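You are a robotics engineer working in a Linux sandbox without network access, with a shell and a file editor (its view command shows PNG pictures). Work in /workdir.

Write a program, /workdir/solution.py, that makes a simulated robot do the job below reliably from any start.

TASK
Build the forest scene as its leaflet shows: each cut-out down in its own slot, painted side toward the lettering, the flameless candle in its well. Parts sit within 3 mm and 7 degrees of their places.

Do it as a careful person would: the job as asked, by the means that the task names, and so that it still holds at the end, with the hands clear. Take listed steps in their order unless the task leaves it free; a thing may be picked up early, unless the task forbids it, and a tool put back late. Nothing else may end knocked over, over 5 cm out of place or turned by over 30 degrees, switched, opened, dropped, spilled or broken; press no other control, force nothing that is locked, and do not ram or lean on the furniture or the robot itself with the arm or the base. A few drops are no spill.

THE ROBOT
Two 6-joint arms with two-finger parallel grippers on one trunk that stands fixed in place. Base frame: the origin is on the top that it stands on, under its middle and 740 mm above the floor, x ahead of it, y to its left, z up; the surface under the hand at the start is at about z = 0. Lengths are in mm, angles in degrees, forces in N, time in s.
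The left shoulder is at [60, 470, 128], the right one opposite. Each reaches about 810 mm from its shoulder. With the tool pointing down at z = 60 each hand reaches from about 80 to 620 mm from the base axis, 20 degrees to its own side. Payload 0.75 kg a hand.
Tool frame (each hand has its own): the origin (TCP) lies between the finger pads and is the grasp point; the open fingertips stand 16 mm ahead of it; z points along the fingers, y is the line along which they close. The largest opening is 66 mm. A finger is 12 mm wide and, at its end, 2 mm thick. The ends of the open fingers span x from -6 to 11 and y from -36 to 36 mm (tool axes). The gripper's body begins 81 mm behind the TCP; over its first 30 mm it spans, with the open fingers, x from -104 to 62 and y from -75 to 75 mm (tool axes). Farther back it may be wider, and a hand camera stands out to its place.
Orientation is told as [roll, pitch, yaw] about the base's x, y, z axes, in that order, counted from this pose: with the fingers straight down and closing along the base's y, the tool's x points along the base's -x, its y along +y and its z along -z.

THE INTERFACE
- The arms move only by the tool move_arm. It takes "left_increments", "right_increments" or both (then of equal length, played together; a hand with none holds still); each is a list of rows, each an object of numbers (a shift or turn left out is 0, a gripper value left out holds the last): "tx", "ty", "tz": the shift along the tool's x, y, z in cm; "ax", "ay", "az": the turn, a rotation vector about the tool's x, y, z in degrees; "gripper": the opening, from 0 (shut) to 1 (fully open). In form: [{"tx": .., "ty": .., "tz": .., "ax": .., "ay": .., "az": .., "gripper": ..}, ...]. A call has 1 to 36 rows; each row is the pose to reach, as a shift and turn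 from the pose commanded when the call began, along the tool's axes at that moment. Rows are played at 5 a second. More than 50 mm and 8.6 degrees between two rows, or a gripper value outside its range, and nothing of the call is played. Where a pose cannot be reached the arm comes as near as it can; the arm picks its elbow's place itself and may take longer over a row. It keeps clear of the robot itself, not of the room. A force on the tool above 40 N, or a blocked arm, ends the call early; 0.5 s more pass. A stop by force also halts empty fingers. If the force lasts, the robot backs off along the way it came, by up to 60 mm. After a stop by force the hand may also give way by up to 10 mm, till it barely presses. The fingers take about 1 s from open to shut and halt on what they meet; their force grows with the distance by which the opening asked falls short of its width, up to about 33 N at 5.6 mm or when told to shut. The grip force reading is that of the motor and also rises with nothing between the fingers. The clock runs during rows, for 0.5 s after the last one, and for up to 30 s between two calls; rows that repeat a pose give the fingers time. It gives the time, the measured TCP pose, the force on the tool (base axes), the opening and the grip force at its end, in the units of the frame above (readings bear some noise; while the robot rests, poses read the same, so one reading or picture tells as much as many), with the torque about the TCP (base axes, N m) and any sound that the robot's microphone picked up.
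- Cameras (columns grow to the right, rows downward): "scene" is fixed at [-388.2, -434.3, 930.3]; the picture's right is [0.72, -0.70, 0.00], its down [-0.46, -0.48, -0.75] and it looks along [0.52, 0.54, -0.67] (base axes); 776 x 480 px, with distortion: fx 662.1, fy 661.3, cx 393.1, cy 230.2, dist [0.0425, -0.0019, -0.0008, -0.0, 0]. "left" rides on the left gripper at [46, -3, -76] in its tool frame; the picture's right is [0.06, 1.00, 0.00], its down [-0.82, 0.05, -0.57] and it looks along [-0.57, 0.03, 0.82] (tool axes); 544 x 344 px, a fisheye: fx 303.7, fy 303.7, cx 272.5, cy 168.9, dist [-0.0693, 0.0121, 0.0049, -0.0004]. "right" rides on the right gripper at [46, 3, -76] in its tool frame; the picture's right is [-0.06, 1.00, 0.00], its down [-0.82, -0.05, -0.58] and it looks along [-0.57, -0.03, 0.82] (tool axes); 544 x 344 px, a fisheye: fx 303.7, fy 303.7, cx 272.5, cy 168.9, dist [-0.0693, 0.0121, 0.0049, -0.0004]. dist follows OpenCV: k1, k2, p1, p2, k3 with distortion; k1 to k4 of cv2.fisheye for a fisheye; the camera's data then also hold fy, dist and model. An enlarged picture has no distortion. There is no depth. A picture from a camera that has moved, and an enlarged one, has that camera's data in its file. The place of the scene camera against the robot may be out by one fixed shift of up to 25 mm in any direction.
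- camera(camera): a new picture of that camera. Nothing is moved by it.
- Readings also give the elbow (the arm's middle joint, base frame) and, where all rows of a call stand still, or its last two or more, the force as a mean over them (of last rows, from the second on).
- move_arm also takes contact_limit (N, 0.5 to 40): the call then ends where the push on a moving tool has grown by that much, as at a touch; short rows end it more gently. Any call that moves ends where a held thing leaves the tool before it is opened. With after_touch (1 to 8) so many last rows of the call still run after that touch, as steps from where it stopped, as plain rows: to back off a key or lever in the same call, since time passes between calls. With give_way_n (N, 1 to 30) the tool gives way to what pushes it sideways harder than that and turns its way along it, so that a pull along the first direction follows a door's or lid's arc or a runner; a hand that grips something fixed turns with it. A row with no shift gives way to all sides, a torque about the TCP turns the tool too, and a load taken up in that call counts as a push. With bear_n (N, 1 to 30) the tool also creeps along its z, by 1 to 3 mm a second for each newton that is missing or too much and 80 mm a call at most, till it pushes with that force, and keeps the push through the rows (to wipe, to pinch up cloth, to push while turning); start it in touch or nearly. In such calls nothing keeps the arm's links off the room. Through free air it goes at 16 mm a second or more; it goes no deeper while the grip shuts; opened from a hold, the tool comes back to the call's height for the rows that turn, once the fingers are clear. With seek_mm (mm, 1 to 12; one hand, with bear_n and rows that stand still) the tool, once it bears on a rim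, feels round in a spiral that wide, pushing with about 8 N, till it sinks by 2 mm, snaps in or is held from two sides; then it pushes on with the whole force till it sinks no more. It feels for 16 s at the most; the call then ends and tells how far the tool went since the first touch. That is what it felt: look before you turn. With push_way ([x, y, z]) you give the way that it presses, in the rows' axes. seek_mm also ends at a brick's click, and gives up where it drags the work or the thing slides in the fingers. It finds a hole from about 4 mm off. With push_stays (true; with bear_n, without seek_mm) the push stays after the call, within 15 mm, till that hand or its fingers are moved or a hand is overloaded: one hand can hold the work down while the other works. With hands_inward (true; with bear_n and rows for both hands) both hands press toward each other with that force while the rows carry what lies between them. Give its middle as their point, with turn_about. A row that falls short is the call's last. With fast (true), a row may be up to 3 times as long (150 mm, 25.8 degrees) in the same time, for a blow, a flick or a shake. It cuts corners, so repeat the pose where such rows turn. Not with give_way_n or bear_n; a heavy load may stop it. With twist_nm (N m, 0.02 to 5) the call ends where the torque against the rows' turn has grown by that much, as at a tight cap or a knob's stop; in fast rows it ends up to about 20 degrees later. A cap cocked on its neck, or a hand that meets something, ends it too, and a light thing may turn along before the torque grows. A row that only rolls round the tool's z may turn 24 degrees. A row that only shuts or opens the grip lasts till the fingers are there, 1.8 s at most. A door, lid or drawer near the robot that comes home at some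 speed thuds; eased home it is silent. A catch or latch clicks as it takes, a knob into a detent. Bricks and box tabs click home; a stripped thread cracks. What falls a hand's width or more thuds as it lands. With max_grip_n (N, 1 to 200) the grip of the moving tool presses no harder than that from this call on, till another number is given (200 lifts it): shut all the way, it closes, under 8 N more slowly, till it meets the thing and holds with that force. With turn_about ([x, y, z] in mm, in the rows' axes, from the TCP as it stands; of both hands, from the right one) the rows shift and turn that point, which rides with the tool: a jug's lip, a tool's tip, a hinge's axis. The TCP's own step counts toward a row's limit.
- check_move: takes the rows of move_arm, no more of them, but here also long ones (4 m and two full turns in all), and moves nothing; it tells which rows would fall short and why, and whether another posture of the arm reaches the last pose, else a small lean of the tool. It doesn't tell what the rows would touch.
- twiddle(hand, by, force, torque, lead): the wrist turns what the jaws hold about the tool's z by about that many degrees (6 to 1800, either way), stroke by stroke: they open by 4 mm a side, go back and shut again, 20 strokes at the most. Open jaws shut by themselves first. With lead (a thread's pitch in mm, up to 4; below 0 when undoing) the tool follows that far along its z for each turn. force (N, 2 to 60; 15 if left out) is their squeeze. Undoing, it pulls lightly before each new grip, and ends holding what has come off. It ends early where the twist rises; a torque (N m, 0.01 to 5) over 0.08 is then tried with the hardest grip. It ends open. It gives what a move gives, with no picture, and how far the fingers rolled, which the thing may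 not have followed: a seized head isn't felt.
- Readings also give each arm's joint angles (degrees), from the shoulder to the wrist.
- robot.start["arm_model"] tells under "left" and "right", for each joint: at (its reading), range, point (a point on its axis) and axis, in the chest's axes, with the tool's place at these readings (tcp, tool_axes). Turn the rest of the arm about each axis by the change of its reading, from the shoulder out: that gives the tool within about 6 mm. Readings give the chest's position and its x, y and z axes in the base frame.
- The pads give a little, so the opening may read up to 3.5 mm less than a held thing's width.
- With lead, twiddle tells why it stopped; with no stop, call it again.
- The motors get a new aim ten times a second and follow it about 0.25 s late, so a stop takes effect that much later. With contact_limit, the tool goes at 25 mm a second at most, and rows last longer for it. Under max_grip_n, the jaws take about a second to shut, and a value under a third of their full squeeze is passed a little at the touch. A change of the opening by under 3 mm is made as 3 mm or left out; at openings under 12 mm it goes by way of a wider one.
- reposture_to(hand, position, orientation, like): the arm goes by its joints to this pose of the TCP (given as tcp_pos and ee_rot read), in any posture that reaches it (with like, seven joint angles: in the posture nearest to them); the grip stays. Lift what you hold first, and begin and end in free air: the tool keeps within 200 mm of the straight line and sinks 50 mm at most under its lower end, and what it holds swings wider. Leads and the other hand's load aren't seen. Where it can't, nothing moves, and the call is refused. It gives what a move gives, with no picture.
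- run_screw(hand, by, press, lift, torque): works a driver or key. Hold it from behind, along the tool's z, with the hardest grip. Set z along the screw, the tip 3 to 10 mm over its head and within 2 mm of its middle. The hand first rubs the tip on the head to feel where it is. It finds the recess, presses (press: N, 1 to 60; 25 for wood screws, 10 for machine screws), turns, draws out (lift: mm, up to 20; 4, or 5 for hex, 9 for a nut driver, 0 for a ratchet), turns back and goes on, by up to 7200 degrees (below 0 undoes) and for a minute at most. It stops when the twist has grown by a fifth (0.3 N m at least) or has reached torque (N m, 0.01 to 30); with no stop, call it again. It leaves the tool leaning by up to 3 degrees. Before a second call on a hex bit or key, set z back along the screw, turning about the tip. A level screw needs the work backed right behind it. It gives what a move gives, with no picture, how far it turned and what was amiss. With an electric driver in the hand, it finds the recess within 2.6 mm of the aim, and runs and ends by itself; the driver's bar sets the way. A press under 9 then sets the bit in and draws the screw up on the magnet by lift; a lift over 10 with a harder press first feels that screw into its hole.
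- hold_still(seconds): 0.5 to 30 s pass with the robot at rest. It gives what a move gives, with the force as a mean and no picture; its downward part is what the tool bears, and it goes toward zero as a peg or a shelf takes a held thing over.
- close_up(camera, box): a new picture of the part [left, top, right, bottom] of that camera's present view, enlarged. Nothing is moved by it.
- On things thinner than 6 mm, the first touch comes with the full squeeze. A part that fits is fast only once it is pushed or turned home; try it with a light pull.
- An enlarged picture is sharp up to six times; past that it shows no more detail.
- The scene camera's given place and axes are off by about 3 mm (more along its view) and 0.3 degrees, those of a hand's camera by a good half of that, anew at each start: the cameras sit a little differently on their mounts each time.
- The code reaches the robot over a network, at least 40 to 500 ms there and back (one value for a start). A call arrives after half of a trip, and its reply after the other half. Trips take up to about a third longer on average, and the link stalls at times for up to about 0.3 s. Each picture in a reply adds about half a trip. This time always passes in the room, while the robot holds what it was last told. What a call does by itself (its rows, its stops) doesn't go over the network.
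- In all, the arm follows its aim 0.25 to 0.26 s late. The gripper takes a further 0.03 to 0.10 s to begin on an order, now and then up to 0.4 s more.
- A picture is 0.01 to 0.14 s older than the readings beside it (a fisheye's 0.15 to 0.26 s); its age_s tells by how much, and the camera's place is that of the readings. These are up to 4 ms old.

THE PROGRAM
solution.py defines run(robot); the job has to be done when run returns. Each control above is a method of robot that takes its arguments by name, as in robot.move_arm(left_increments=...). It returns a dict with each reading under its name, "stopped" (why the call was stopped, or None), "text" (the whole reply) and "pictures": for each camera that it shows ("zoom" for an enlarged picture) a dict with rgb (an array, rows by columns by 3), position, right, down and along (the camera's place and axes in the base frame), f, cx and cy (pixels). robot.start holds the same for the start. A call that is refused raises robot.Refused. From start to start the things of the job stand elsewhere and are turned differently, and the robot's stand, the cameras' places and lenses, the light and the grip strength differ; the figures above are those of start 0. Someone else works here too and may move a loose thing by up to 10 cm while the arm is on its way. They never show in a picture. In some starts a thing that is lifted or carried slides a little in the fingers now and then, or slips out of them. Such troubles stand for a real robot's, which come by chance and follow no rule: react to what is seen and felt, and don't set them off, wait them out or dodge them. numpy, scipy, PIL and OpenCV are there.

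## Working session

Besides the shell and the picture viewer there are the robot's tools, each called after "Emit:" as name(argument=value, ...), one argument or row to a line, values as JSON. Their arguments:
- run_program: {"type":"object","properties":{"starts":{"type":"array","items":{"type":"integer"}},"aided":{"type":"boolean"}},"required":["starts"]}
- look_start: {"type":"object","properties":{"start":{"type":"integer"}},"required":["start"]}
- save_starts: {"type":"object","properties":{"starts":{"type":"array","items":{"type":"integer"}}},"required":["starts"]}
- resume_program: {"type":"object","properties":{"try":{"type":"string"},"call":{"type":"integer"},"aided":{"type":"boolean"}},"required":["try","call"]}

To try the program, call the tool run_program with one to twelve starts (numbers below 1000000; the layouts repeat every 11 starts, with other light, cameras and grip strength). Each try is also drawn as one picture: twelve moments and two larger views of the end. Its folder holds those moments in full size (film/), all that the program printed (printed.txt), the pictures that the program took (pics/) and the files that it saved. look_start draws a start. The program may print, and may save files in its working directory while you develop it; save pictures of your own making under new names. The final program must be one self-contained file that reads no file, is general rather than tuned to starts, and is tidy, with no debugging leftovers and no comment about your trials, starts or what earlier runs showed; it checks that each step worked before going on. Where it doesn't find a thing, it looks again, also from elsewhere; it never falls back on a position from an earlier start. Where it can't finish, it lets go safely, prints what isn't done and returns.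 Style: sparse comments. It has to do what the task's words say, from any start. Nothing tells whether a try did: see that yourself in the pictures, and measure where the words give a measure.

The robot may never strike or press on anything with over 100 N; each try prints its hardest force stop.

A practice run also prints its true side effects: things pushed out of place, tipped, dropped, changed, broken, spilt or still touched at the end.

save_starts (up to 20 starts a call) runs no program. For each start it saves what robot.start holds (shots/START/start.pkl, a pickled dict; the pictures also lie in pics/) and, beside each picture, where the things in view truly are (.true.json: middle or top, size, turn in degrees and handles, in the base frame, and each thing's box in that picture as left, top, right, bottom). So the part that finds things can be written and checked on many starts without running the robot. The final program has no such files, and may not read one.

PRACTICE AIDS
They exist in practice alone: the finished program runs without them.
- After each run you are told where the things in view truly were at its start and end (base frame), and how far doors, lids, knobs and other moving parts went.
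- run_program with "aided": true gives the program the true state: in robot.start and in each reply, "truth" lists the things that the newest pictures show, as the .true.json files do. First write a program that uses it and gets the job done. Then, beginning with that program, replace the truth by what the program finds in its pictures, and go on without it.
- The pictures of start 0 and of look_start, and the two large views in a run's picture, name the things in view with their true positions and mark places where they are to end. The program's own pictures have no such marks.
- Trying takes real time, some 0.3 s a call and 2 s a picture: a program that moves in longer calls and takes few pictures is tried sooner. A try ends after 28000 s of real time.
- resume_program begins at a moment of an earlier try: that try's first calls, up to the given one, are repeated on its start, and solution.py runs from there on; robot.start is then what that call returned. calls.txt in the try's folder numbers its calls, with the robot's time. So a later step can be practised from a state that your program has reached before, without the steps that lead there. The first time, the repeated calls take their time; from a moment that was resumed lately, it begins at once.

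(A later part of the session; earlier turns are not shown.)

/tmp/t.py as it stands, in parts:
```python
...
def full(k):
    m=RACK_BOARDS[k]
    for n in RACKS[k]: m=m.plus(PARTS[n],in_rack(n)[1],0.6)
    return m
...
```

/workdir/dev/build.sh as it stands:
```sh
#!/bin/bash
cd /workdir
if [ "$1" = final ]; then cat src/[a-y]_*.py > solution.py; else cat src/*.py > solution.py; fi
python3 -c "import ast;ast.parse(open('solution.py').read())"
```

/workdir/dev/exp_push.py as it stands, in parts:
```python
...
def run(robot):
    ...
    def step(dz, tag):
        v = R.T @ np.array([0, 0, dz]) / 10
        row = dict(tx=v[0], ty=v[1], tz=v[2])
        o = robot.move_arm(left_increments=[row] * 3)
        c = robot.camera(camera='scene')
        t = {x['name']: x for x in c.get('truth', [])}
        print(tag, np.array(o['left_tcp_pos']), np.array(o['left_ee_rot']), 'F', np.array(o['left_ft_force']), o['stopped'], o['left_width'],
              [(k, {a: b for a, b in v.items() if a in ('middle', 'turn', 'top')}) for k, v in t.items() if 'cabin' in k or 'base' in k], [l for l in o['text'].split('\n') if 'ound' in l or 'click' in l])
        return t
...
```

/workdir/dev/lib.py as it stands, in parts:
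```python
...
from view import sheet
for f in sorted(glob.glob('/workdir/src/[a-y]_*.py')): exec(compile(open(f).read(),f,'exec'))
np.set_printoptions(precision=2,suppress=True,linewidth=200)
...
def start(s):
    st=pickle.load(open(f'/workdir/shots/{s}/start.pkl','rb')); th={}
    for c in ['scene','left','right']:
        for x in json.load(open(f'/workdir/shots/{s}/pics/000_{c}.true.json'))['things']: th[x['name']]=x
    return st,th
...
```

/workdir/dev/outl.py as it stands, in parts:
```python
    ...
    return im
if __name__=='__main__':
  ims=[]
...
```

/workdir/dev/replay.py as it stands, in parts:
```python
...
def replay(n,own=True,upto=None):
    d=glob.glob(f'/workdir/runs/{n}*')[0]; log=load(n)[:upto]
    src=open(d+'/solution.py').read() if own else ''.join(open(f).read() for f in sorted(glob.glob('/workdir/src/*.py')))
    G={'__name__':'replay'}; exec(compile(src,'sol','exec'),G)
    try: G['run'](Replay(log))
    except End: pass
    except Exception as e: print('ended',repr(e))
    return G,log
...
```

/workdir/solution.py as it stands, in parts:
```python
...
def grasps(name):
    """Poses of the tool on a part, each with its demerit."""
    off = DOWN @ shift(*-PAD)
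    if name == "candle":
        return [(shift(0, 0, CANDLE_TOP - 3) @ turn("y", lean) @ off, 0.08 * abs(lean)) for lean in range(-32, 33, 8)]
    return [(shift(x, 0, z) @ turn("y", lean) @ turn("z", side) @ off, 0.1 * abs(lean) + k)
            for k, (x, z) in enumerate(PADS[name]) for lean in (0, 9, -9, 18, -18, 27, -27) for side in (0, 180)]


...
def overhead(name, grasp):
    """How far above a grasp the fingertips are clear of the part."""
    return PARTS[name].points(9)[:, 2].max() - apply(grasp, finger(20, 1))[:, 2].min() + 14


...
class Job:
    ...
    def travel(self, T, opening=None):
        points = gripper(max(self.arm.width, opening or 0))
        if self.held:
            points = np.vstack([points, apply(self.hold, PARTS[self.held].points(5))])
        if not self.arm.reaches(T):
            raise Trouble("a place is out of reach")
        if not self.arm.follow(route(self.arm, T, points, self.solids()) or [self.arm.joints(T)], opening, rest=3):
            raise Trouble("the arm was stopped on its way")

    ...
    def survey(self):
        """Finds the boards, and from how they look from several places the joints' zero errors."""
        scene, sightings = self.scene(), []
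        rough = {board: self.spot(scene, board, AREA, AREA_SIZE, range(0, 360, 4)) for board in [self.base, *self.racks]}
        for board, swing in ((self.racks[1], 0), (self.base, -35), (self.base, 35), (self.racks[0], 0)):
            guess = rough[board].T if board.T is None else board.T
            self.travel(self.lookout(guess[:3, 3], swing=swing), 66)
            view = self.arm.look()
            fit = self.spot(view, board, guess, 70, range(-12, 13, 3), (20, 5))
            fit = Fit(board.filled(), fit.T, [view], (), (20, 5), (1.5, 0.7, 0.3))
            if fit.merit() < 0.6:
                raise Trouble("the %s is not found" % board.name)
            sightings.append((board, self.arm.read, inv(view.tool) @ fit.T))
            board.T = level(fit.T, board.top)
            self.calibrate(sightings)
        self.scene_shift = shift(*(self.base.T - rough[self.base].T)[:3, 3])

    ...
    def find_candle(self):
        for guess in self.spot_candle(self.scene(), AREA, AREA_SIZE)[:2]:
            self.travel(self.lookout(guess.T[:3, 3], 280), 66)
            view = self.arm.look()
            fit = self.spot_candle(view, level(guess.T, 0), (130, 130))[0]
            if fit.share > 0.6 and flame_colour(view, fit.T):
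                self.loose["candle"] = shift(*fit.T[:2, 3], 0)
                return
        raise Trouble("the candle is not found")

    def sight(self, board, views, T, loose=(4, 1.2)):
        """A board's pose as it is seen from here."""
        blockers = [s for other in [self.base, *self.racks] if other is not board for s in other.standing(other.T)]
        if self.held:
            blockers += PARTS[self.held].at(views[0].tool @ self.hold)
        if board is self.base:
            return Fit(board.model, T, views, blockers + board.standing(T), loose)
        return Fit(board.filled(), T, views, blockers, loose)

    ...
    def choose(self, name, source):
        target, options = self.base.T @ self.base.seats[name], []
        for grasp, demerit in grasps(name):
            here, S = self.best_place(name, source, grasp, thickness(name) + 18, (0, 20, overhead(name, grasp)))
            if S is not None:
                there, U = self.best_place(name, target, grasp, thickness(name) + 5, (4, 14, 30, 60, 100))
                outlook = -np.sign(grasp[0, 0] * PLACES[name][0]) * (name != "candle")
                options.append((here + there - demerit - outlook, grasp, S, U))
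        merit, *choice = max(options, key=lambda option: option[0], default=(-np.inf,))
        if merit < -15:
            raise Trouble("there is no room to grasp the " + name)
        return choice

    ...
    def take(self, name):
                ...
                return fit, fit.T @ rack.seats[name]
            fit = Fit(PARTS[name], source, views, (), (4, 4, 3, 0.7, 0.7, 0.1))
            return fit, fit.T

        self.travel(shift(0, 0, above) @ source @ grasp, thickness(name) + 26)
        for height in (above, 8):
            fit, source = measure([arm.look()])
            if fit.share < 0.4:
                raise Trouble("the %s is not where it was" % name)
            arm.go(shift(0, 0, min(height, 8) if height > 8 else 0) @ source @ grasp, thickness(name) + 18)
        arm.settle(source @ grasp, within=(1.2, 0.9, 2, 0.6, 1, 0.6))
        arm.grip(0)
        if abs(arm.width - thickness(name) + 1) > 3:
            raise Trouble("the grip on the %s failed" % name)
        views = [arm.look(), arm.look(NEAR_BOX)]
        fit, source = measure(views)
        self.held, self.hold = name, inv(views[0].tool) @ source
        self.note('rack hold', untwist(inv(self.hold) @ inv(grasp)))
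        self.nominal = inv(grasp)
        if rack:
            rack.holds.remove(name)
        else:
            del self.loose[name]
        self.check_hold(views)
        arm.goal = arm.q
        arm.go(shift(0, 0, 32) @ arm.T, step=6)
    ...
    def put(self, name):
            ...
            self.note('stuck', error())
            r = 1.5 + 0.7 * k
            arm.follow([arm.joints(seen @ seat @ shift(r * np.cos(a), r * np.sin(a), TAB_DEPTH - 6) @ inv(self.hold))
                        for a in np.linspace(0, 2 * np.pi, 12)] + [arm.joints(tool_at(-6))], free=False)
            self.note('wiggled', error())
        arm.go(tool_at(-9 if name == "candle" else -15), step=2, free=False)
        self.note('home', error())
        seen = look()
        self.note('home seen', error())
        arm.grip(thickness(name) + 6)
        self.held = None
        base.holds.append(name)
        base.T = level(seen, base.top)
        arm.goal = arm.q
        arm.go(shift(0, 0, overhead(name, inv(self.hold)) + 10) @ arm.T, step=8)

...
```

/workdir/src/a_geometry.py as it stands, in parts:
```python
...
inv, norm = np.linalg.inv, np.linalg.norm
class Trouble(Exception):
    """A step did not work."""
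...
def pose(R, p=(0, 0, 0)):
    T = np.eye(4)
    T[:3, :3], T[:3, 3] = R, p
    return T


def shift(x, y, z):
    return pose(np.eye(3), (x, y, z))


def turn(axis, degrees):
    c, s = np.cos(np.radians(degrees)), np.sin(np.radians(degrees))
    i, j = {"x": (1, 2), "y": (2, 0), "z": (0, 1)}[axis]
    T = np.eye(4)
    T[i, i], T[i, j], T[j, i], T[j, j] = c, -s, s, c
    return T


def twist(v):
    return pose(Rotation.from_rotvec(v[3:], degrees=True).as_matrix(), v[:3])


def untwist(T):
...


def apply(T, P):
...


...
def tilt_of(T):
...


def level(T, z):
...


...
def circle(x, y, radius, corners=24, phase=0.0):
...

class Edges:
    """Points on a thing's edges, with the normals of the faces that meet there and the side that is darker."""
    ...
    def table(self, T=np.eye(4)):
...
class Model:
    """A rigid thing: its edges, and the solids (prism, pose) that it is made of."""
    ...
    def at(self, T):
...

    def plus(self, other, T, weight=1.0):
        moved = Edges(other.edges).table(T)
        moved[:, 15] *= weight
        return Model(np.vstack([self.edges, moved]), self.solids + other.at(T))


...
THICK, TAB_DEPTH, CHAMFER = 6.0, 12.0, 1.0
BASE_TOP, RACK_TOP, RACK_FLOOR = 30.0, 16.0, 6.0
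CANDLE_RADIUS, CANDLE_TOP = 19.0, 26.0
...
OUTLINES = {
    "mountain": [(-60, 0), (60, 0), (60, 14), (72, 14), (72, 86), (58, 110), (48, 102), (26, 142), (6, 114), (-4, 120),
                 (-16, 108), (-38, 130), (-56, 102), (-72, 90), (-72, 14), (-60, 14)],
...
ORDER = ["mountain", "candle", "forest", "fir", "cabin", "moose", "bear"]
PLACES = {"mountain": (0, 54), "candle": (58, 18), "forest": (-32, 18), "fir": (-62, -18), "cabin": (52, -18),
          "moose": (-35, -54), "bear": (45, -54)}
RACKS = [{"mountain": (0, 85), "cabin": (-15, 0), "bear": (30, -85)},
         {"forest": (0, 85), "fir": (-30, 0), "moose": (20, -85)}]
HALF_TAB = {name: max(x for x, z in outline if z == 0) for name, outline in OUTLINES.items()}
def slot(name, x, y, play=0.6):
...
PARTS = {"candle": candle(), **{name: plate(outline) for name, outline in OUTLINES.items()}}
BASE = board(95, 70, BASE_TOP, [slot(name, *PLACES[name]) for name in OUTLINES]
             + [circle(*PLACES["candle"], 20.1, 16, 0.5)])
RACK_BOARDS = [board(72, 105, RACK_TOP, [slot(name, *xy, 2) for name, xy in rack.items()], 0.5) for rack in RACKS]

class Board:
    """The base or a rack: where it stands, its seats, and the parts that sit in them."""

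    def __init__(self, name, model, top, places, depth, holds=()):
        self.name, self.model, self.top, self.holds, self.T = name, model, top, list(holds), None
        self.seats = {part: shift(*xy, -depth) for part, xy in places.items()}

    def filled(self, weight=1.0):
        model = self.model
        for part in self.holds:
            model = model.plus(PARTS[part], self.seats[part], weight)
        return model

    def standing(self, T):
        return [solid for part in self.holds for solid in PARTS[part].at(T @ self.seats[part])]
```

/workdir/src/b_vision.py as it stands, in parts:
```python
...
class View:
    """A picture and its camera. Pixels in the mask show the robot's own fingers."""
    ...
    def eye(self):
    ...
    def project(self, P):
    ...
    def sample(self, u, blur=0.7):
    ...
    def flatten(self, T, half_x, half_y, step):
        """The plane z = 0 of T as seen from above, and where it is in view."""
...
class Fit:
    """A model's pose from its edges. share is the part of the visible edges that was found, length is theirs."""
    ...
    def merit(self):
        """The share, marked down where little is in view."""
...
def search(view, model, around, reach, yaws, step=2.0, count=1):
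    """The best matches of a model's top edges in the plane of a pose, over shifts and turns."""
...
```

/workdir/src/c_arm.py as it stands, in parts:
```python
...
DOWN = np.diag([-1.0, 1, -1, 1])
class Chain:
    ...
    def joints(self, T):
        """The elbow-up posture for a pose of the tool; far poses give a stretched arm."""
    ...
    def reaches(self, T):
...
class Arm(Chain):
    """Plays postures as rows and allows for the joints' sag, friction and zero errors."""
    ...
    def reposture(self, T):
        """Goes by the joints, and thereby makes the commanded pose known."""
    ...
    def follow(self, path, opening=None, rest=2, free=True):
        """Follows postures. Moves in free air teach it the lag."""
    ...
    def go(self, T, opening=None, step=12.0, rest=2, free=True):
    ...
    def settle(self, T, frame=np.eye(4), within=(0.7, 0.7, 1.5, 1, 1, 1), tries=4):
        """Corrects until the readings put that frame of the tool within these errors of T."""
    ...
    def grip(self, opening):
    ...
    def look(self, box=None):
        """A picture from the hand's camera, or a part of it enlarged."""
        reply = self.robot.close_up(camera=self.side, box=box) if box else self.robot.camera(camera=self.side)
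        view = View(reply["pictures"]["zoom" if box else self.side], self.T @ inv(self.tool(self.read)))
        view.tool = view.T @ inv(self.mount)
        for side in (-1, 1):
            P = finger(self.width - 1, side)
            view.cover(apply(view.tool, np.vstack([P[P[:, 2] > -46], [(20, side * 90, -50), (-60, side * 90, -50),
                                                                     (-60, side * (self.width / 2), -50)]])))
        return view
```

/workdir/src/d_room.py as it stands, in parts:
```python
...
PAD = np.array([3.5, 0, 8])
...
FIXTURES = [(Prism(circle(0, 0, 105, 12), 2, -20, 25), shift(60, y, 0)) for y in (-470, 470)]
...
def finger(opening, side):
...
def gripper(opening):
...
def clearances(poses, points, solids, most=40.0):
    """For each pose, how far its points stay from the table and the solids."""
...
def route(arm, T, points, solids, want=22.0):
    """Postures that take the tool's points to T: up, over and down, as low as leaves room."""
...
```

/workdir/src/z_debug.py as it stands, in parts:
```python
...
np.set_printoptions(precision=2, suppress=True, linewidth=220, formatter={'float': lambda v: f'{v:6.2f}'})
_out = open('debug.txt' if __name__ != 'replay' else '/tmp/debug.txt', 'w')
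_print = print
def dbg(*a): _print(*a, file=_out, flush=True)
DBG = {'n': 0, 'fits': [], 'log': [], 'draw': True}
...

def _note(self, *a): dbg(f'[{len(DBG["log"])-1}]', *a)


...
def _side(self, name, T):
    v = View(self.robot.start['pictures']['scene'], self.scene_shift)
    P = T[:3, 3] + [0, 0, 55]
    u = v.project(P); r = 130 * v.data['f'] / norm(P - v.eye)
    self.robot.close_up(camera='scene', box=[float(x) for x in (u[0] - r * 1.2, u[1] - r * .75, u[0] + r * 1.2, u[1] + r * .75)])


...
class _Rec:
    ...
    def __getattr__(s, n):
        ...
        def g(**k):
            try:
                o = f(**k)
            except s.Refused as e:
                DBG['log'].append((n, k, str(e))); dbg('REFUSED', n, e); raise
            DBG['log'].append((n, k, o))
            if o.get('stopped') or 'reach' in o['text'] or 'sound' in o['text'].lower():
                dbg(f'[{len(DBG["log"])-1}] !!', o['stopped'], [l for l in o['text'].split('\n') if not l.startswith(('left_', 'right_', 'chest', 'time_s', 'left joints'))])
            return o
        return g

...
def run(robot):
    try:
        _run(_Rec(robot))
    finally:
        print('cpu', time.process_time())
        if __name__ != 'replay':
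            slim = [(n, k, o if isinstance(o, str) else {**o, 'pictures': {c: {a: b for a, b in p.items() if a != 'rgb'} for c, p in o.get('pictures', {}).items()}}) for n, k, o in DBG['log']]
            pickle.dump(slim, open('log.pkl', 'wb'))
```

View /tmp/a.png

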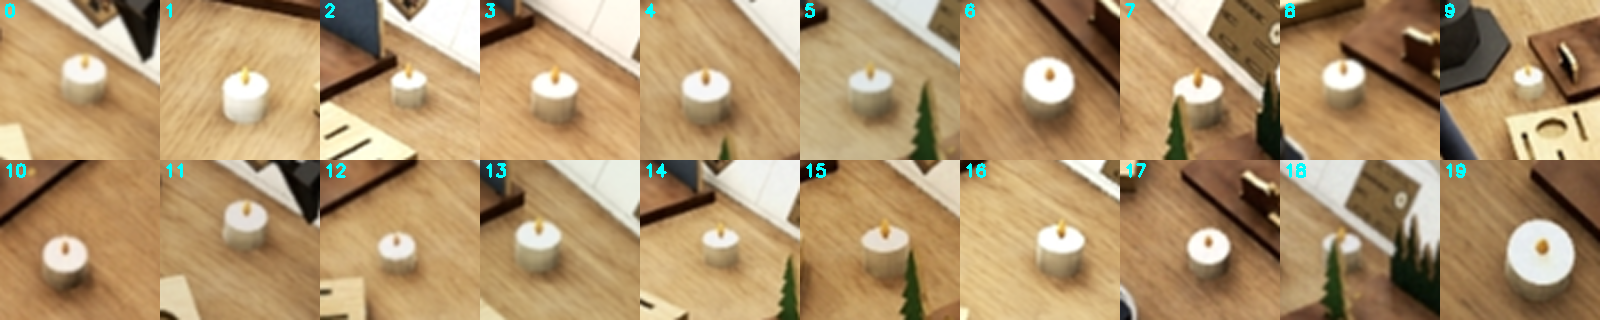

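```bash
cd /workdir && python3 - <<'E'
s=open('src/a_geometry.py').read()
i=s.index('class Board:')
s=s[:i]+'''class Board:
    """The base or a rack: where it stands, its seats, and the parts on it with their poses."""

    def __init__(self, name, model, top, places, depth, full=False):
        self.name, self.model, self.top, self.depth, self.T = name, model, top, depth, None
        self.seats = {part: shift(*xy, -depth) for part, xy in places.items()}
        self.holds = dict(self.seats) if full else {}

    def filled(self):
        model = self.model
        for part, T in self.holds.items():
            model = model.plus(PARTS[part], T)
        return model

    def standing(self, T, without=None):
        return [solid for part, S in self.holds.items() if part != without for solid in PARTS[part].at(T @ S)]
'''
s=s.replace('''    def plus(self, other, T, weight=1.0):
        moved = Edges(other.edges).table(T)
        moved[:, 15] *= weight
        return Model(np.vstack([self.edges, moved]), self.solids + other.at(T))''','''    def plus(self, other, T):
        return Model(np.vstack([self.edges, Edges(other.edges).table(T)]), self.solids + other.at(T))''')
open('src/a_geometry.py','w').write(s)

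s=open('src/b_vision.py').read()
s+='''

def spot_board(view, board, around, reach, blockers=()):
    model = board.filled()
    hits = search(view, board.model, level(around, board.top), reach, range(0, 360, 4), 2.5, 6)
    fit = max((Fit(model, T, [view], blockers, (20, 3), (5, 3, 1.5, 0.8)) for T in hits), key=Fit.merit)
    return Fit(model, fit.T, [view], blockers, (20, 3), (1.5, 0.7, 0.4))


def has_flame(view, T):
    top = view.sample(view.project(apply(T, np.c_[circle(0, 0, 14), np.full(24, CANDLE_TOP)]))[None])[0]
    flame = view.sample(view.project(apply(T, [(0, 0, CANDLE_TOP + z) for z in (6, 9, 12)]))[None])[0]
    top, flame = np.median(top, 0) + 1, np.median(flame, 0) + 1
    return top.min() > 0.65 * top.max() and flame[2] / flame[0] < 0.75 * top[2] / top[0]


def spot_candle(view, around, reach):
    """The white disc with a flame on it that best fits the candle, or None."""
    around = shift(*around[:2, 3], 0)
    image, ok = view.flatten(shift(0, 0, CANDLE_TOP) @ around, *reach, 2.0)
    white = cv2.GaussianBlur(np.log(image.min(2) + 15), (0, 0), 1.5)
    inner, outer = (np.sort([np.roll(white, np.round(p).astype(int), (0, 1)) for p in circle(0, 0, radius / 2, 12)], 0)
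                    for radius in (12, 27))
    score, fits = (inner[3] - outer[-4]) * ok, []
    for _ in range(30):
        i, j = cv2.minMaxLoc(score)[3]
        cv2.circle(score, (i, j), 12, -9, -1)
        fits.append(Fit(PARTS["candle"], around @ shift(2 * i - reach[0], 2 * j - reach[1], 0), [view], (),
                        (10, 10, 3, 0.5, 0.5, 0.1), (3, 1.5, 0.7)))
    return max((fit for fit in fits if fit.merit() > 0.45 and has_flame(view, fit.T)), key=Fit.merit, default=None)
'''
open('src/b_vision.py','w').write(s)
E
cat > src/e_job.py <<'E'


# ---------------------------------------------------------------- grasps and ways in

# where the finger pads may go on each cut-out (x, z), the best place first
PADS = {"mountain": [(0, 84), (0, 100)], "forest": [(-21, 68), (-21, 76), (19, 66)], "fir": [(0, 62), (0, 70), (0, 80)],
        "cabin": [(0, 54), (2, 62)], "moose": [(-8, 43), (-14, 44), (0, 46)], "bear": [(4, 37), (-6, 37)]}


def up(height, T):
    return shift(0, 0, height) @ T


def grasps(name):
    """Poses of the tool on a part, each with its demerit."""
    off = DOWN @ shift(*-PAD)
    if name == "candle":
        return [(shift(0, 0, CANDLE_TOP - 3) @ turn("y", lean) @ off, 0.08 * abs(lean)) for lean in range(-32, 33, 8)]
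    return [(shift(x, 0, z) @ turn("y", lean) @ turn("z", side) @ off, 0.1 * abs(lean) + k)
            for k, (x, z) in enumerate(PADS[name]) for lean in (0, 9, -9, 18, -18, 27, -27) for side in (0, 180)]


def thickness(name):
    return 2 * CANDLE_RADIUS if name == "candle" else THICK


def spins(name):
    """The turns that leave a part looking the same."""
    return [turn("z", angle) for angle in range(0, 360 if name == "candle" else 1, 15)]


def overhead(name, grasp):
    """How far above a grasp the fingertips are clear of the part."""
    return PARTS[name].points(9)[:, 2].max() - apply(grasp, finger(20, 1))[:, 2].min() + 14


class Entry:
    """A way into a seat, as poses of the part in the seat's mouth.

    A cut-out dips one corner of its tab into the slot, slides up to that end and only then is set upright,
    so that it need not be placed exactly along the slot. The tip is the frame of that corner.
    """

    def __init__(self, name, side, spin, slack):
        half = side * HALF_TAB.get(name, 0)
        tilt = side * np.degrees(np.arcsin(min(0.23, 5 / max(abs(half), 1))))
        self.tip = inv(spin) @ shift(half, 0, 0) @ turn("y", -tilt)
        self.above = shift(half - side * (slack + 0.5), 0, 0) @ inv(self.tip)
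        self.at_end = shift(half + side * slack, 0, -5) @ inv(self.tip)
        self.upright = shift(side * (slack - 0.5), 0, -6) @ spin
        self.poses = [up(h, self.above) for h in (100, 60, 30, 14, 3, -5)] + [self.at_end, self.upright, up(-14, spin)]


def entries(name, slack=3.0):
    if name == "candle":
        return [Entry(name, 0, spin, 0) for spin in spins(name)]
    return [Entry(name, side, np.eye(4), slack) for side in (-1, 1)]


def about_pad(hold, loose):
    """A prior for a held part that may shift by so much at the pads and turn by so much about them."""
    A = np.eye(6)
    A[:3, 3:] = np.radians(np.cross(np.eye(3), apply(inv(hold), PAD))).T
    return A.T @ np.diag(np.array(loose, float) ** -2) @ A


# ---------------------------------------------------------------- the job

AREA, AREA_SIZE = shift(210, 150, 0), (250, 480)
SWEEP = [shift(x, y, 0) for x, y in ((200, 170), (340, 170), (290, 380), (130, 330), (290, -20), (150, -60), (250, -200))]
NEAR_BOX = [187, 0, 357, 170]
SAFE_HEIGHT = 185


class Job:
    def __init__(self, robot):
        self.robot, self.arm = robot, Arm(robot, "left")
        self.base = Board("base", BASE, BASE_TOP, PLACES, TAB_DEPTH)
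        self.racks = [Board("rack", model, RACK_TOP, rack, RACK_TOP - RACK_FLOOR, True)
                      for model, rack in zip(RACK_BOARDS, RACKS)]
        self.loose, self.done = {}, set()
        self.held, self.hold = None, None
        self.scene_shift = np.eye(4)

    # ---- moving

    def boards(self):
        return [board for board in (self.base, *self.racks) if board.T is not None]

    def standing(self, without=None):
        return ([solid for board in self.boards() for solid in board.standing(board.T, without)]
                + [solid for part, T in self.loose.items() if part != without for solid in PARTS[part].at(T)])

    def solids(self, without=None):
        return FIXTURES + [solid for board in self.boards() for solid in board.model.at(board.T)] + self.standing(without)

    def carried(self, opening=0):
        points = gripper(max(self.arm.width, opening))
        return np.vstack([points, apply(self.hold, PARTS[self.held].points(5))]) if self.held else points

    def check(self, went):
        if self.held and self.arm.width < thickness(self.held) - 3.5:
            raise Trouble("the %s has slipped out of the fingers" % self.held)
        if not went:
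            raise Trouble("the arm was stopped on its way")

    def move(self, T, opening=None, step=12.0, free=True):
        self.check(self.arm.go(T, opening, step, free=free))

    def travel(self, T, opening=None):
        if not self.arm.reaches(T):
            raise Trouble("a place is out of reach")
        path = route(self.arm, T, self.carried(opening or 0), self.solids()) or [self.arm.joints(T)]
        self.check(self.arm.follow(path, opening, rest=3))

    def view_from_above(self, place, distance=320, swing=0):
        """A picture with that place in the part of the view that the fingers leave free."""
        P = place[:3, 3]
        azimuth = np.degrees(np.arctan2(*(P[:2] - self.arm.shoulder[:2])[::-1]))
        for lean in range(0, 50, 8):
            T = shift(*P) @ turn("z", azimuth + swing) @ turn("y", -lean) @ DOWN
            T = T @ shift((0.23 if self.held else 0.36) * distance - 46, 0, 77 - 0.93 * distance)
            T = up(max(0, SAFE_HEIGHT - apply(T, self.carried())[:, 2].min()), T)
            if self.arm.reaches(up(25, T)):
                break
        self.travel(T, None if self.held else 66)
        return self.arm.look()

    # ---- finding

    def scene(self):
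        return View(self.robot.camera(camera="scene")["pictures"]["scene"], self.scene_shift)

    def in_hand(self, view):
        return PARTS[self.held].at(view.tool @ self.hold) if self.held else []

    def find_board(self, board, guess, swing=0):
        """Looks at the guess and then all over the table; gives the view and the board's pose in it."""
        for place in [guess] + SWEEP:
            for _ in range(2):
                view = self.view_from_above(place, swing=swing)
                fit = spot_board(view, board, place, 160, self.in_hand(view))
                if fit.merit() < 0.6:
                    break
                if norm((fit.T - place)[:2, 3]) < 70:
                    return view, fit.T
                place = fit.T
        raise Trouble("the %s is not found" % board.name)

    def survey(self):
        """Finds the boards, and from how they look from several places the joints' zero errors."""
        scene, sightings = self.scene(), []
        rough = {board: spot_board(scene, board, AREA, AREA_SIZE) for board in (self.base, *self.racks)}
        for board, swing in ((self.racks[1], 0), (self.base, -35), (self.base, 35), (self.racks[0], 0)):
            view, T = self.find_board(board, rough[board].T if board.T is None else board.T, swing)
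            sightings.append((board, self.arm.read, inv(view.tool) @ T))
            board.T = level(T, board.top)
            self.calibrate(sightings)
        clearest = max(rough, key=lambda board: rough[board].merit())
        self.scene_shift = shift(*(clearest.T - rough[clearest].T)[:3, 3].clip(-40, 40))

    def calibrate(self, sightings):
        boards = self.boards()

        def places(x):
            return {b: b.T @ shift(*v[:2], 0) @ turn("z", v[2]) for b, v in zip(boards, x[6:].reshape(-1, 3))}

        def misfit(x):
            T = places(x)
            off = [untwist(inv(T[b]) @ self.arm.tool(read + x[:6]) @ seen) for b, read, seen in sightings]
            return np.r_[(np.array(off) / (2, 2, 2, 0.5, 0.5, 0.4)).ravel(), x[:6] / (0.1, 1, 1, 3, 3, 3)]

        x = least_squares(misfit, np.r_[self.arm.offset, np.zeros(3 * len(boards))], loss="cauchy", f_scale=2).x
        for board, T in places(x).items():
            board.T = T
        self.arm.goal = self.arm.goal + x[:6] - self.arm.offset
        self.arm.offset = x[:6]

    def find_base(self):
        guess = spot_board(self.scene(), self.base, AREA, AREA_SIZE)
        self.base.T = level(self.find_board(self.base, guess.T if guess.merit() > 0.6 else self.base.T)[1], BASE_TOP)

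    def find_candle(self):
        guess = spot_candle(self.scene(), AREA, AREA_SIZE)
        for place in ([guess.T] if guess else []) + SWEEP:
            fit = spot_candle(self.view_from_above(place, 290), place, (160, 160))
            if fit:
                self.loose["candle"] = shift(*fit.T[:2, 3], 0)
                return
        raise Trouble("the candle is not found")

    def sight(self, board, views, T, loose):
        """A board's pose as it is seen from here."""
        blockers = [solid for other in self.boards() if other is not board for solid in other.standing(other.T)]
        blockers += self.in_hand(views[0])
        if board is self.base:
            fit = Fit(BASE, T, views, blockers + board.standing(T), loose)
        else:
            fit = Fit(board.filled(), T, views, blockers, loose, (3, 1.5, 0.7, 0.4, 0.25))
        if fit.share < 0.5:
            raise Trouble("the %s is not where it was" % board.name)
        return fit.T

    # ---- choosing a grasp

    def room(self, name, poses, opening):
        """Merit of the tool's poses, from the room that they leave."""
        if not all(self.arm.reaches(T) for T in poses):
            return -np.inf
        gap = clearances(poses, gripper(opening), self.solids(name), 12).min()
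        return min(gap, 10) / 2 + 2 * min(gap - 3, 0)

    def best_entry(self, name, board, grasp, slack=3.0):
        mouth = up(board.depth, board.T @ board.seats[name])
        rated = []
        for entry in entries(name, slack):
            poses = [mouth @ T @ grasp for T in entry.poses]
            rated.append((self.room(name, poses, thickness(name) + 5) - 0.02 * tilt_of(poses[0] @ DOWN), entry))
        return max(rated, key=lambda option: option[0])

    def choose(self, name, source):
        """The grasp with the most room, both where the part is and where it goes."""
        options = []
        for grasp, demerit in grasps(name):
            steps = (-4, 20, overhead(name, grasp) + 10)
            here, spin = max(((self.room(name, [up(h, source @ S @ grasp) for h in steps], thickness(name) + 18), S)
                              for S in spins(name)), key=lambda option: option[0])
            if here > -np.inf:
                outlook = -np.sign(grasp[0, 0] * PLACES[name][0]) * (name != "candle")
                options.append((here + self.best_entry(name, self.base, grasp)[0] - demerit - outlook, grasp, spin))
        merit, *choice = max(options, key=lambda option: option[0], default=(-np.inf,))
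        if merit < -15:
            raise Trouble("there is no room to grasp the " + name)
        return choice

    # ---- picking

    def take(self, name):
        arm, board = self.arm, next((board for board in self.boards() if name in board.holds), None)
        source = board.T @ board.holds[name] if board else self.loose[name]
        grasp, spin = self.choose(name, source)
        source = source @ spin

        def measure(loose):
            view = arm.look()
            if board:
                place = board.holds[name] @ spin
                return view, self.sight(board, [view], source @ inv(place), loose) @ place
            fit = Fit(PARTS[name], source, [view], (), (4, 4, 2, 0.5, 0.5, 0.1))
            if fit.share < 0.6:
                raise Trouble("the %s is not where it was" % name)
            return view, fit.T

        self.travel(up(overhead(name, grasp), source @ grasp), thickness(name) + 26)
        source = measure((4, 0.6))[1]
        self.move(up(8, source @ grasp), thickness(name) + 18)
        source = measure((1.2, 0.2))[1]
        self.move(source @ grasp)
        arm.settle(source @ grasp, within=(1.2, 0.9, 2, 0.6, 1, 0.6))
        arm.grip(0)
        if abs(arm.width - thickness(name) + 1) > 2.5:
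            raise Trouble("the grip on the %s failed" % name)
        view, source = measure((0.8, 0.15))
        self.note('rack hold', untwist(grasp @ inv(view.tool) @ source))
        off = untwist(grasp @ inv(view.tool) @ source) * (1, 0, 1, 0, 1, 0)
        self.held, self.hold, self.nominal = name, inv(grasp) @ twist(off), inv(grasp)
        self.picked = self.hold
        del (board.holds if board else self.loose)[name]
        arm.goal = arm.q
        self.move(up(32, arm.T), step=6)
        self.check_hold(arm.look(NEAR_BOX))

    def check_hold(self, view):
        T, model = view.tool @ self.picked, PARTS[self.held]
        free = Fit(model, T, [view], (), about_pad(self.picked, (2, 1.2, 2, 0.4, 3, 0.6)), (1.5, 0.7, 0.4, 0.25))
        fit = Fit(model, T, [view], (), about_pad(self.picked, (0.02, 1.2, 0.02, 0.4, 0.02, 0.6)), (1.5, 0.7, 0.4, 0.25))
        self.hold = inv(view.tool) @ (free if self.held == "candle" else fit).T
        self.note('hold', untwist(inv(T) @ fit.T), 'free', untwist(inv(T) @ free.T), np.sqrt(np.diag(free.cov)))

    # ---- placing

    def put(self, name, board):
        arm, seen = self.arm, board.T
        entry = self.best_entry(name, board, inv(self.hold))[1]

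        def mouth():
            return seen @ up(board.depth, board.seats[name])

        def tool(T):
            return mouth() @ T @ inv(self.hold)

        def off(T, frame=np.eye(4)):
            return untwist(inv(mouth() @ T @ frame) @ arm.T @ self.hold @ frame)

        def look(loose=(1.5, 1.5, 1, 0.25, 0.25, 0.6)):
            views = [arm.look(), arm.look(NEAR_BOX)]
            self.check_hold(views[1])
            return self.sight(board, views, seen, loose)

        self.travel(tool(up(150 if board.holds else 60, entry.above)))
        seen = look((5, 0.7))
        self.move(tool(up(18, entry.above)), step=16)
        seen = look((2.5, 0.4))
        self.note('at 18', off(entry.above, entry.tip))
        self.side_view(name, seen @ board.seats[name])
        self.move(tool(up(4, entry.above)), step=4)
        for _ in range(2):
            arm.settle(mouth() @ up(2.5, entry.above) @ entry.tip, self.hold @ entry.tip, (1, 0.35, 1.2, 1, 1, 0.35), 5)
            self.note('settled', off(entry.above, entry.tip))
            seen = look()
            self.note('seen', off(entry.above, entry.tip))
            if (np.abs(off(entry.above, entry.tip)[[0, 1, 5]]) < (1.5, 0.5, 0.5)).all():
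                break
        for aside in (0, 2.5, -2.5, 4, -4):
            arm.go(tool(shift(0, aside, -5) @ entry.above), step=1.5, free=False)
            self.note('dipped', aside, off(entry.above, entry.tip))
            if off(entry.above, entry.tip)[2] < -2.7:
                break
        if name != "candle":
            arm.go(tool(entry.at_end), step=2, free=False)
            self.note('at end', off(entry.at_end, entry.tip))
            arm.go(tool(entry.upright), step=4, free=False)
            self.note('upright', off(entry.upright))
        seen = look()
        self.note('upright seen', off(entry.poses[-1]))
        arm.go(tool(up(1 if name == "candle" else 0, entry.poses[-1])), step=2, free=False)
        self.note('home', off(entry.poses[-1]))
        seen = look()
        self.note('home seen', off(entry.poses[-1]))
        self.side_view(name, seen @ board.seats[name])
        arm.grip(thickness(name) + 6)
        self.held = None
        board.holds[name] = board.seats[name]
        board.T = level(seen, board.top)
        arm.goal = arm.q
        self.move(up(overhead(name, inv(self.hold)) + 10, arm.T), step=8)

    def review(self):
        view = self.view_from_above(self.base.T, 300)
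        self.base.T = level(self.sight(self.base, [view], self.base.T, (5, 1)), BASE_TOP)
        u = view.project(self.base.T[:3, 3]).clip(115, view.size - 115)
        self.arm.look([*(u - 115), *(u + 115)])

    def work(self):
        other = Arm(self.robot, "right")
        if other.T[1, 3] > -400:
            other.reposture(shift(300, -480, 300) @ DOWN)
        self.arm.reposture(up(20, self.arm.T))
        self.survey()
        for name in ORDER:
            if name == "candle":
                self.find_candle()
            self.take(name)
            self.put(name, self.base)
            self.review()


def run(robot):
    Job(robot).work()
E
python3 - <<'E'
s=open('/workdir/src/z_debug.py').read()
s=s.replace("""            DBG['log'].append((n, k, o))
""","""            DBG['log'].append((n, k, o))
            for x in o.get('truth', []):
                if any(w in x['name'] for w in ('cut-out', 'candle', 'scene base')):
                    DBG.setdefault('truth', {})[x['name'].replace(' cut-out', '').split()[-1]] = x
""")
s=s.replace("""def _note(self, *a): dbg(f'[{len(DBG["log"])-1}]', *a)""","""def _truth(name):
    t = DBG.get('truth', {})
    if name in t and 'base' in t:
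        b, x = t['base'], t[name]
        p = apply(inv(shift(*b['centre'][:2], 0) @ turn('z', b['yaw'])), x['centre']) - [*PLACES[name], 0]
        return f"T {p[0]:.0f} {p[1]:.0f} foot {x['foot_top_z'][0] - 30:.0f} tilt {x['tilt']} base {b['centre'][:2]} {b['yaw']}"
    return ''


def _note(self, *a):
    last = next(o for n, k, o in DBG['log'][::-1] if not isinstance(o, str))
    dbg(f'[{len(DBG["log"])-1}]', *a, 'F', np.round(last['left_ft_force']).astype(int).tolist(), _truth(self.held) if 'seen' in a[0] or '18' in a[0] else '')""")
s=s.replace("print('cpu', time.process_time())","dbg('cpu', time.process_time())")
open('/workdir/src/z_debug.py','w').write(s)
E
sed -i 's/reply = self.robot.close_up(camera=self.side, box=box) if box/reply = self.robot.close_up(camera=self.side, box=[float(v) for v in box]) if box/' src/c_arm.py
dev/build.sh
```

```text
(no output)
```

Emit:
run_program(
  starts=[6,1],
  aided=true,
)

```text
start 6: the program crashed; ended at 14 s after 5 calls; force stops 0; side effects: none; picture: runs/016_start6/film.png
truly, at the start (base frame, mm): slotted scene base middle [136.0, 209.0, 15.0], turned -50.0 degrees; mountain cut-out middle [375.0, 400.0, 77.0], turned -90.0 degrees; forest cut-out middle [375.0, 0.0, 58.0], turned -90.0 degrees; fir cut-out middle [290.0, 30.0, 59.0], turned -90.0 degrees; cabin cut-out middle [290.0, 415.0, 45.0], turned -90.0 degrees; moose cut-out middle [205.0, -22.0, 41.0], turned -90.0 degrees; bear cut-out middle [205.0, 372.0, 30.0], turned -90.0 degrees; flameless candle middle [139.0, -16.0, 23.0], turned 10.0 degrees; forest scene leaflet middle [536.0, 268.0, 133.0], turned -97.0 degrees; frayed buff middle [255.0, -280.0, 9.0], turned -70.0 degrees; brushroll leaflet middle [544.0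, -300.0, 133.0], turned -90.0 degrees
truly, at the end (base frame, mm): slotted scene base middle [136.0, 209.0, 15.0], turned -50.0 degrees; mountain cut-out middle [375.0, 400.0, 77.0], turned -90.0 degrees; forest cut-out middle [375.0, 0.0, 58.0], turned -90.0 degrees; fir cut-out middle [290.0, 30.0, 59.0], turned -90.0 degrees; cabin cut-out middle [290.0, 415.0, 45.0], turned -90.0 degrees; moose cut-out middle [205.0, -22.0, 41.0], turned -90.0 degrees; bear cut-out middle [205.0, 372.0, 30.0], turned -90.0 degrees; flameless candle middle [139.0, -16.0, 23.0], turned 10.0 degrees; brass thumb nut middle [250.0, -439.0, 124.0], turned -136.0 degrees; clamping flange middle [251.0, -439.0, 109.0], turned -91.0 degrees; tan bristle ring middle [251.0, -439.0, 94.0], turned -91.0 degrees; buff middle [250.0, -439.0, 76.0], turned -91.0 degrees; black bristle ring middle [250.0, -439.0, 58.0], turned -90.0 degrees; black bristle ring middle [250.0, -439.0, 40.0], turned -90.0 degrees; brushroll stand middle [250.0, -439.0, 65.0], turned -91.0 degrees; frayed buff middle [255.0, -280.0, 9.0], turned -70.0 degrees
Traceback (most recent call last):
  File "solution.py", line 1191, in run
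    _run(_Rec(robot))
    ~~~~^^^^^^^^^^^^^
  File "solution.py", line 1091, in run
    Job(robot).work()
    ~~~~~~~~~~~~~~~^^
  File "solution.py", line 1081, in work
    self.survey()
    ~~~~~~~~~~~^^
  File "solution.py", line 890, in survey
    self.calibrate(sightings)
    ~~~~~~~~~~~~~~^^^^^^^^^^^
  File "solution.py", line 1150, in _cal2
    _cal(self, s); self.note('offset', self.arm.offset, [_show(b.T) for b in (self.base, *self.racks) if b.T is not None])
                   ~~~~~~~~~^^^^^^^^^^^^^^^^^^^^^^^^^^^^^^^^^^^^^^^^^^^^^^^^^^^^^^^^^^^^^^^^^^^^^^^^^^^^^^^^^^^^^^^^^^^^^^
  File "solution.py", line 1121, in _note
    dbg(f'[{len(DBG["log"])-1}]', *a, 'F', np.round(last['left_ft_force']).astype(int).tolist(), _truth(self.held) if 'seen' in a[0] or '18' in a[0] else '')
                                                    ~~~~^^^^^^^^^^^^^^^^^
KeyError: 'left_ft_force'

start 1: the program crashed; ended at 13 s after 5 calls; force stops 0; side effects: none; picture: runs/016_start1/film.png
truly, at the start (base frame, mm): slotted scene base middle [115.0, 198.0, 15.0], turned 147.0 degrees; mountain cut-out middle [375.0, 400.0, 77.0], turned -90.0 degrees; forest cut-out middle [375.0, 0.0, 58.0], turned -90.0 degrees; fir cut-out middle [290.0, 30.0, 59.0], turned -90.0 degrees; cabin cut-out middle [290.0, 415.0, 45.0], turned -90.0 degrees; moose cut-out middle [205.0, -23.0, 41.0], turned -90.0 degrees; bear cut-out middle [205.0, 372.0, 30.0], turned -90.0 degrees; flameless candle middle [287.0, 220.0, 23.0], turned 167.0 degrees; forest scene leaflet middle [541.0, 288.0, 133.0], turned -91.0 degrees; frayed buff middle [255.0, -280.0, 9.0], turned -70.0 degrees; brushroll leaflet middle [544.0, -300.0, 133.0], turned -90.0 degrees; carousel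 post middle [690.0, 533.0, 80.0], turned 90.0 degrees
truly, at the end (base frame, mm): slotted scene base middle [115.0, 198.0, 15.0], turned 147.0 degrees; mountain cut-out middle [375.0, 400.0, 77.0], turned -90.0 degrees; forest cut-out middle [375.0, 0.0, 58.0], turned -90.0 degrees; fir cut-out middle [290.0, 30.0, 59.0], turned -90.0 degrees; cabin cut-out middle [290.0, 415.0, 45.0], turned -90.0 degrees; moose cut-out middle [205.0, -23.0, 41.0], turned -90.0 degrees; bear cut-out middle [205.0, 372.0, 30.0], turned -90.0 degrees; flameless candle middle [287.0, 220.0, 23.0], turned 167.0 degrees; brass thumb nut middle [250.0, -439.0, 124.0], turned -136.0 degrees; clamping flange middle [251.0, -439.0, 109.0], turned -91.0 degrees; tan bristle ring middle [251.0, -439.0, 94.0], turned -91.0 degrees; buff middle [250.0, -439.0, 76.0], turned -91.0 degrees; black bristle ring middle [250.0, -440.0, 58.0], turned -91.0 degrees; black bristle ring middle [250.0, -440.0, 40.0], turned -91.0 degrees; brushroll stand middle [250.0, -439.0, 65.0], turned -91.0 degrees; frayed buff middle [255.0, -280.0, 9.0], turned -70.0 degrees
Traceback (most recent call last):
  File "solution.py", line 1191, in run
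    _run(_Rec(robot))
    ~~~~^^^^^^^^^^^^^
  File "solution.py", line 1091, in run
    Job(robot).work()
    ~~~~~~~~~~~~~~~^^
  File "solution.py", line 1081, in work
    self.survey()
    ~~~~~~~~~~~^^
  File "solution.py", line 890, in survey
    self.calibrate(sightings)
    ~~~~~~~~~~~~~~^^^^^^^^^^^
  File "solution.py", line 1150, in _cal2
    _cal(self, s); self.note('offset', self.arm.offset, [_show(b.T) for b in (self.base, *self.racks) if b.T is not None])
                   ~~~~~~~~~^^^^^^^^^^^^^^^^^^^^^^^^^^^^^^^^^^^^^^^^^^^^^^^^^^^^^^^^^^^^^^^^^^^^^^^^^^^^^^^^^^^^^^^^^^^^^^
  File "solution.py", line 1121, in _note
    dbg(f'[{len(DBG["log"])-1}]', *a, 'F', np.round(last['left_ft_force']).astype(int).tolist(), _truth(self.held) if 'seen' in a[0] or '18' in a[0] else '')
                                                    ~~~~^^^^^^^^^^^^^^^^^
KeyError: 'left_ft_force'
```

```bash
cd /workdir && sed -i "s/last = next(o for n, k, o in DBG\['log'\]\[::-1\] if not isinstance(o, str))/last = next(o for n, k, o in DBG['log'][::-1] if not isinstance(o, str) and 'left_ft_force' in o)/" src/z_debug.py && cat > dev/mock.py <<'E'
"""Kinematic mock: perfect arm, perfect vision. Tests logic, reach and routes."""
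import sys,glob,numpy as np,traceback,time
def make(debug=False):
    G={'__name__':'replay'}
    exec(compile(''.join(open(f).read() for f in sorted(glob.glob('/workdir/src/*.py' if debug else '/workdir/src/[a-y]_*.py'))),'sol','exec'),G)
    for n in ('note','side_view'):
        if not hasattr(G['Job'],n): setattr(G['Job'],n,lambda *a,**k:None)
    G['Arm'].lag=lambda s,q,w: np.zeros(6)
    return G
def trial(G,base,candle,y0=0,hook=None):
    g=type('g',(),G); inv=np.linalg.inv; R=g.Rotation
    W={'base':g.shift(base[0],base[1],30)@g.turn('z',base[2]),'racks':[g.shift(290,400+y0,16)@g.turn('z',-90),g.shift(290,y0,16)@g.turn('z',-90)],'candle':g.shift(*candle,0)}
    class Rob:
        class Refused(Exception): pass
        def __init__(s):
            s.T={'left':g.shift(280,361,285)@g.DOWN,'right':g.shift(290,2,219)@g.DOWN}; s.w=66; s.start=s.reply(); s.start['pictures']={'scene':s.pic('scene')}; s.n=0; s.t=0; s.poses=[]
        def reply(s):
            o={'stopped':None,'text':'','left_width':s.w,'right_width':66,'left_ft_force':[0,0,0]}
            for k,T in s.T.items(): o[k+'_tcp_pos']=T[:3,3].tolist(); o[k+'_ee_rot']=R.from_matrix((T@g.DOWN)[:3,:3]).as_euler('xyz',degrees=True).tolist()
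            return o
        def pic(s,c):
            T=s.T['left']@g.pose(R.from_euler("xyz",(-35.12,-0.03,86.54),degrees=True).as_matrix(),(46.65,-3.43,-76.9)) if c=='left' else g.pose(np.array([[0.72,-0.70,0],[-0.46,-0.48,-0.75],[0.52,0.54,-0.67]]).T,(-388,-434,930))
            return dict(rgb=np.zeros((344,544,3) if c=='left' else (480,776,3),np.uint8),position=T[:3,3],right=T[:3,0],down=T[:3,1],along=T[:3,2],f=303 if c=='left' else 662,cx=272 if c=='left' else 388,cy=170 if c=='left' else 240)
        def reposture_to(s,hand,position,orientation,like): s.T[hand]=g.pose(R.from_euler('xyz',orientation,degrees=True).as_matrix(),position)@g.DOWN; return s.reply()
        def move_arm(s,left_increments,**k):
            s.n+=1; s.t+=0.8+0.2*len(left_increments); T0=s.T['left']
            for r in left_increments:
                s.T['left']=T0@g.twist(np.array([r['tx']*10,r['ty']*10,r['tz']*10,r['ax'],r['ay'],r['az']])); s.poses.append(s.T['left'])
            if 'gripper' in r: s.w=r['gripper']*66 or (37 if abs((s.T['left']@g.shift(*g.PAD))[2,3]-23)<5 or (abs((s.T['left']@g.shift(*g.PAD))[2,3]-41)<1.2 and rob.job and 'candle' in rob.job.base.holds and 'bear' in rob.job.racks[0].holds and 0) else 5.2)
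            if hook: hook(s,W)
            return s.reply()
        def camera(s,camera): return {'pictures':{camera:s.pic(camera)},'text':'','stopped':None}
        def close_up(s,camera,box): return {'pictures':{'zoom':s.pic(camera)},'text':'','stopped':None}
        def hold_still(s,seconds): return s.reply()
    class F:
        def __init__(s,model,T,views=(),blockers=(),loose=None,spreads=None,start=None):
            s.T=T if start is None else start; s.share=1.; s.length=900.; s.cov=np.eye(6)*.01; s.info=np.eye(6)*100
            if model is G['BASE'] and np.linalg.norm((T-W['base'])[:2,3])>12: s.share=.2
        def merit(s): return s.share
    G['Fit']=F
    G['spot_board']=lambda v,b,*a,**k: F(None,W['base'] if b.name=='base' else W['racks'][0 if 'bear' in b.seats else 1])
    G['spot_candle']=lambda v,*a,**k: F(None,W['candle'])
    rob=Rob(); rob.job=None
    job=rob.job=G['Job'](rob)
    return rob,job
LAYOUTS=[((184,160,-36),(399,178),-50),((115,198,147),(287,220),0),((136,209,-50),(139,-16),0),((177,212,-38),(347,166),0)]
if __name__=='__main__':
    G=make(True)
    for b,c,y in LAYOUTS:
        rob,job=trial(G,b,c,y); t=time.time()
        try: job.work(); print(b,'ok',rob.n,round(rob.t),round(time.time()-t,1))
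        except Exception: traceback.print_exc()
E
python3 dev/mock.py 2>&1 | tail -30; dev/build.sh
```

```text
  File "sol", line 1150, in _cal2
  File "sol", line 1120, in _note
StopIteration
Traceback (most recent call last):
  File "/workdir/dev/mock.py", line 51, in <module>
    try: job.work(); print(b,'ok',rob.n,round(rob.t),round(time.time()-t,1))
         ~~~~~~~~^^
  File "sol", line 1081, in work
  File "sol", line 890, in survey
  File "sol", line 1150, in _cal2
  File "sol", line 1120, in _note
StopIteration
Traceback (most recent call last):
  File "/workdir/dev/mock.py", line 51, in <module>
    try: job.work(); print(b,'ok',rob.n,round(rob.t),round(time.time()-t,1))
         ~~~~~~~~^^
  File "sol", line 1081, in work
  File "sol", line 890, in survey
  File "sol", line 1150, in _cal2
  File "sol", line 1120, in _note
StopIteration
Traceback (most recent call last):
  File "/workdir/dev/mock.py", line 51, in <module>
    try: job.work(); print(b,'ok',rob.n,round(rob.t),round(time.time()-t,1))
         ~~~~~~~~^^
  File "sol", line 1081, in work
  File "sol", line 890, in survey
  File "sol", line 1150, in _cal2
  File "sol", line 1120, in _note
StopIteration
```

```bash
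cd /workdir && sed -i "s/job=rob.job=G\['Job'\](rob)/job=rob.job=G['Job'](G['_Rec'](rob) if '_Rec' in G else rob)/" dev/mock.py; python3 dev/mock.py 2>&1 | tail -30; grep ==== /tmp/debug.txt | cut -c1-100
```

```text
Traceback (most recent call last):
  File "/workdir/dev/mock.py", line 51, in <module>
    try: job.work(); print(b,'ok',rob.n,round(rob.t),round(time.time()-t,1))
         ~~~~~~~~^^
  File "sol", line 1086, in work
  File "sol", line 1032, in put
  File "sol", line 844, in travel
replay.Trouble: a place is out of reach
(115, 198, 147) ok 120 349 4.3
(136, 209, -50) ok 123 358 5.0
(177, 212, -38) ok 124 356 5.1
[11] ==== mountain grasp [  3.50   0.00  92.00] [  0.00   0.00   0.00] cpu 0.2 F [0, 0, 0] 
[48] ==== candle grasp [  4.58   0.00  30.44] [  0.00   8.00   0.00] cpu 1.1 F [0, 0, 0] 
[81] ==== forest grasp [-21.51   0.00  84.72] [  0.00 -27.00   0.00] cpu 0.1 F [0, 0, 0] 
[115] ==== fir grasp [  3.50   0.00  78.00] [  0.00   0.00   0.00] cpu 0.3 F [0, 0, 0] 
[149] ==== cabin grasp [ -0.86   0.00  62.69] [  0.00 -18.00 180.00] cpu 0.3 F [0, 0, 0] 
[171] ==== mountain grasp [  3.50   0.00  92.00] [  0.00   0.00   0.00] cpu 0.2 F [0, 0, 0] 
[208] ==== candle grasp [  4.58   0.00  30.44] [  0.00   8.00   0.00] cpu 1.1 F [0, 0, 0] 
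[240] ==== forest grasp [-21.51   0.00  84.72] [  0.00 -27.00   0.00] cpu 0.2 F [0, 0, 0] 
[276] ==== fir grasp [  3.50   0.00  78.00] [  0.00   0.00   0.00] cpu 0.4 F [0, 0, 0] 
[310] ==== cabin grasp [ -0.86   0.00  62.69] [  0.00 -18.00 180.00] cpu 0.3 F [0, 0, 0] 
[345] ==== moose grasp [ -2.20   0.00  49.53] [  0.00  18.00   0.00] cpu 0.5 F [0, 0, 0] 
[380] ==== bear grasp [  0.50   0.00  45.00] [  0.00   0.00 180.00] cpu 0.4 F [0, 0, 0] 
[427] ==== mountain grasp [  3.50   0.00  92.00] [  0.00   0.00   0.00] cpu 0.2 F [0, 0, 0] 
[464] ==== candle grasp [  4.58   0.00  30.44] [  0.00   8.00   0.00] cpu 1.2 F [0, 0, 0] 
[496] ==== forest grasp [-21.51   0.00  84.72] [  0.00 -27.00   0.00] cpu 0.2 F [0, 0, 0] 
[530] ==== fir grasp [  3.50   0.00  78.00] [  0.00   0.00   0.00] cpu 0.4 F [0, 0, 0] 
[564] ==== cabin grasp [ -0.86   0.00  62.69] [  0.00 -18.00 180.00] cpu 0.3 F [0, 0, 0] 
[602] ==== moose grasp [ -2.20   0.00  49.53] [  0.00  18.00   0.00] cpu 0.5 F [0, 0, 0] 
[636] ==== bear grasp [  0.50   0.00  45.00] [  0.00   0.00 180.00] cpu 0.4 F [0, 0, 0] 
[686] ==== mountain grasp [  3.50   0.00  92.00] [  0.00   0.00   0.00] cpu 0.2 F [0, 0, 0] 
[723] ==== candle grasp [  4.58   0.00  30.44] [  0.00   8.00   0.00] cpu 1.2 F [0, 0, 0] 
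[756] ==== forest grasp [-21.51   0.00  84.72] [  0.00 -27.00   0.00] cpu 0.2 F [0, 0, 0] 
[790] ==== fir grasp [  3.50   0.00  78.00] [  0.00   0.00   0.00] cpu 0.4 F [0, 0, 0] 
[824] ==== cabin grasp [ -0.86   0.00  62.69] [  0.00 -18.00 180.00] cpu 0.3 F [0, 0, 0] 
[862] ==== moose grasp [ -2.20   0.00  49.53] [  0.00  18.00   0.00] cpu 0.5 F [0, 0, 0] 
[896] ==== bear grasp [  0.50   0.00  45.00] [  0.00   0.00 180.00] cpu 0.4 F [0, 0, 0] 
```

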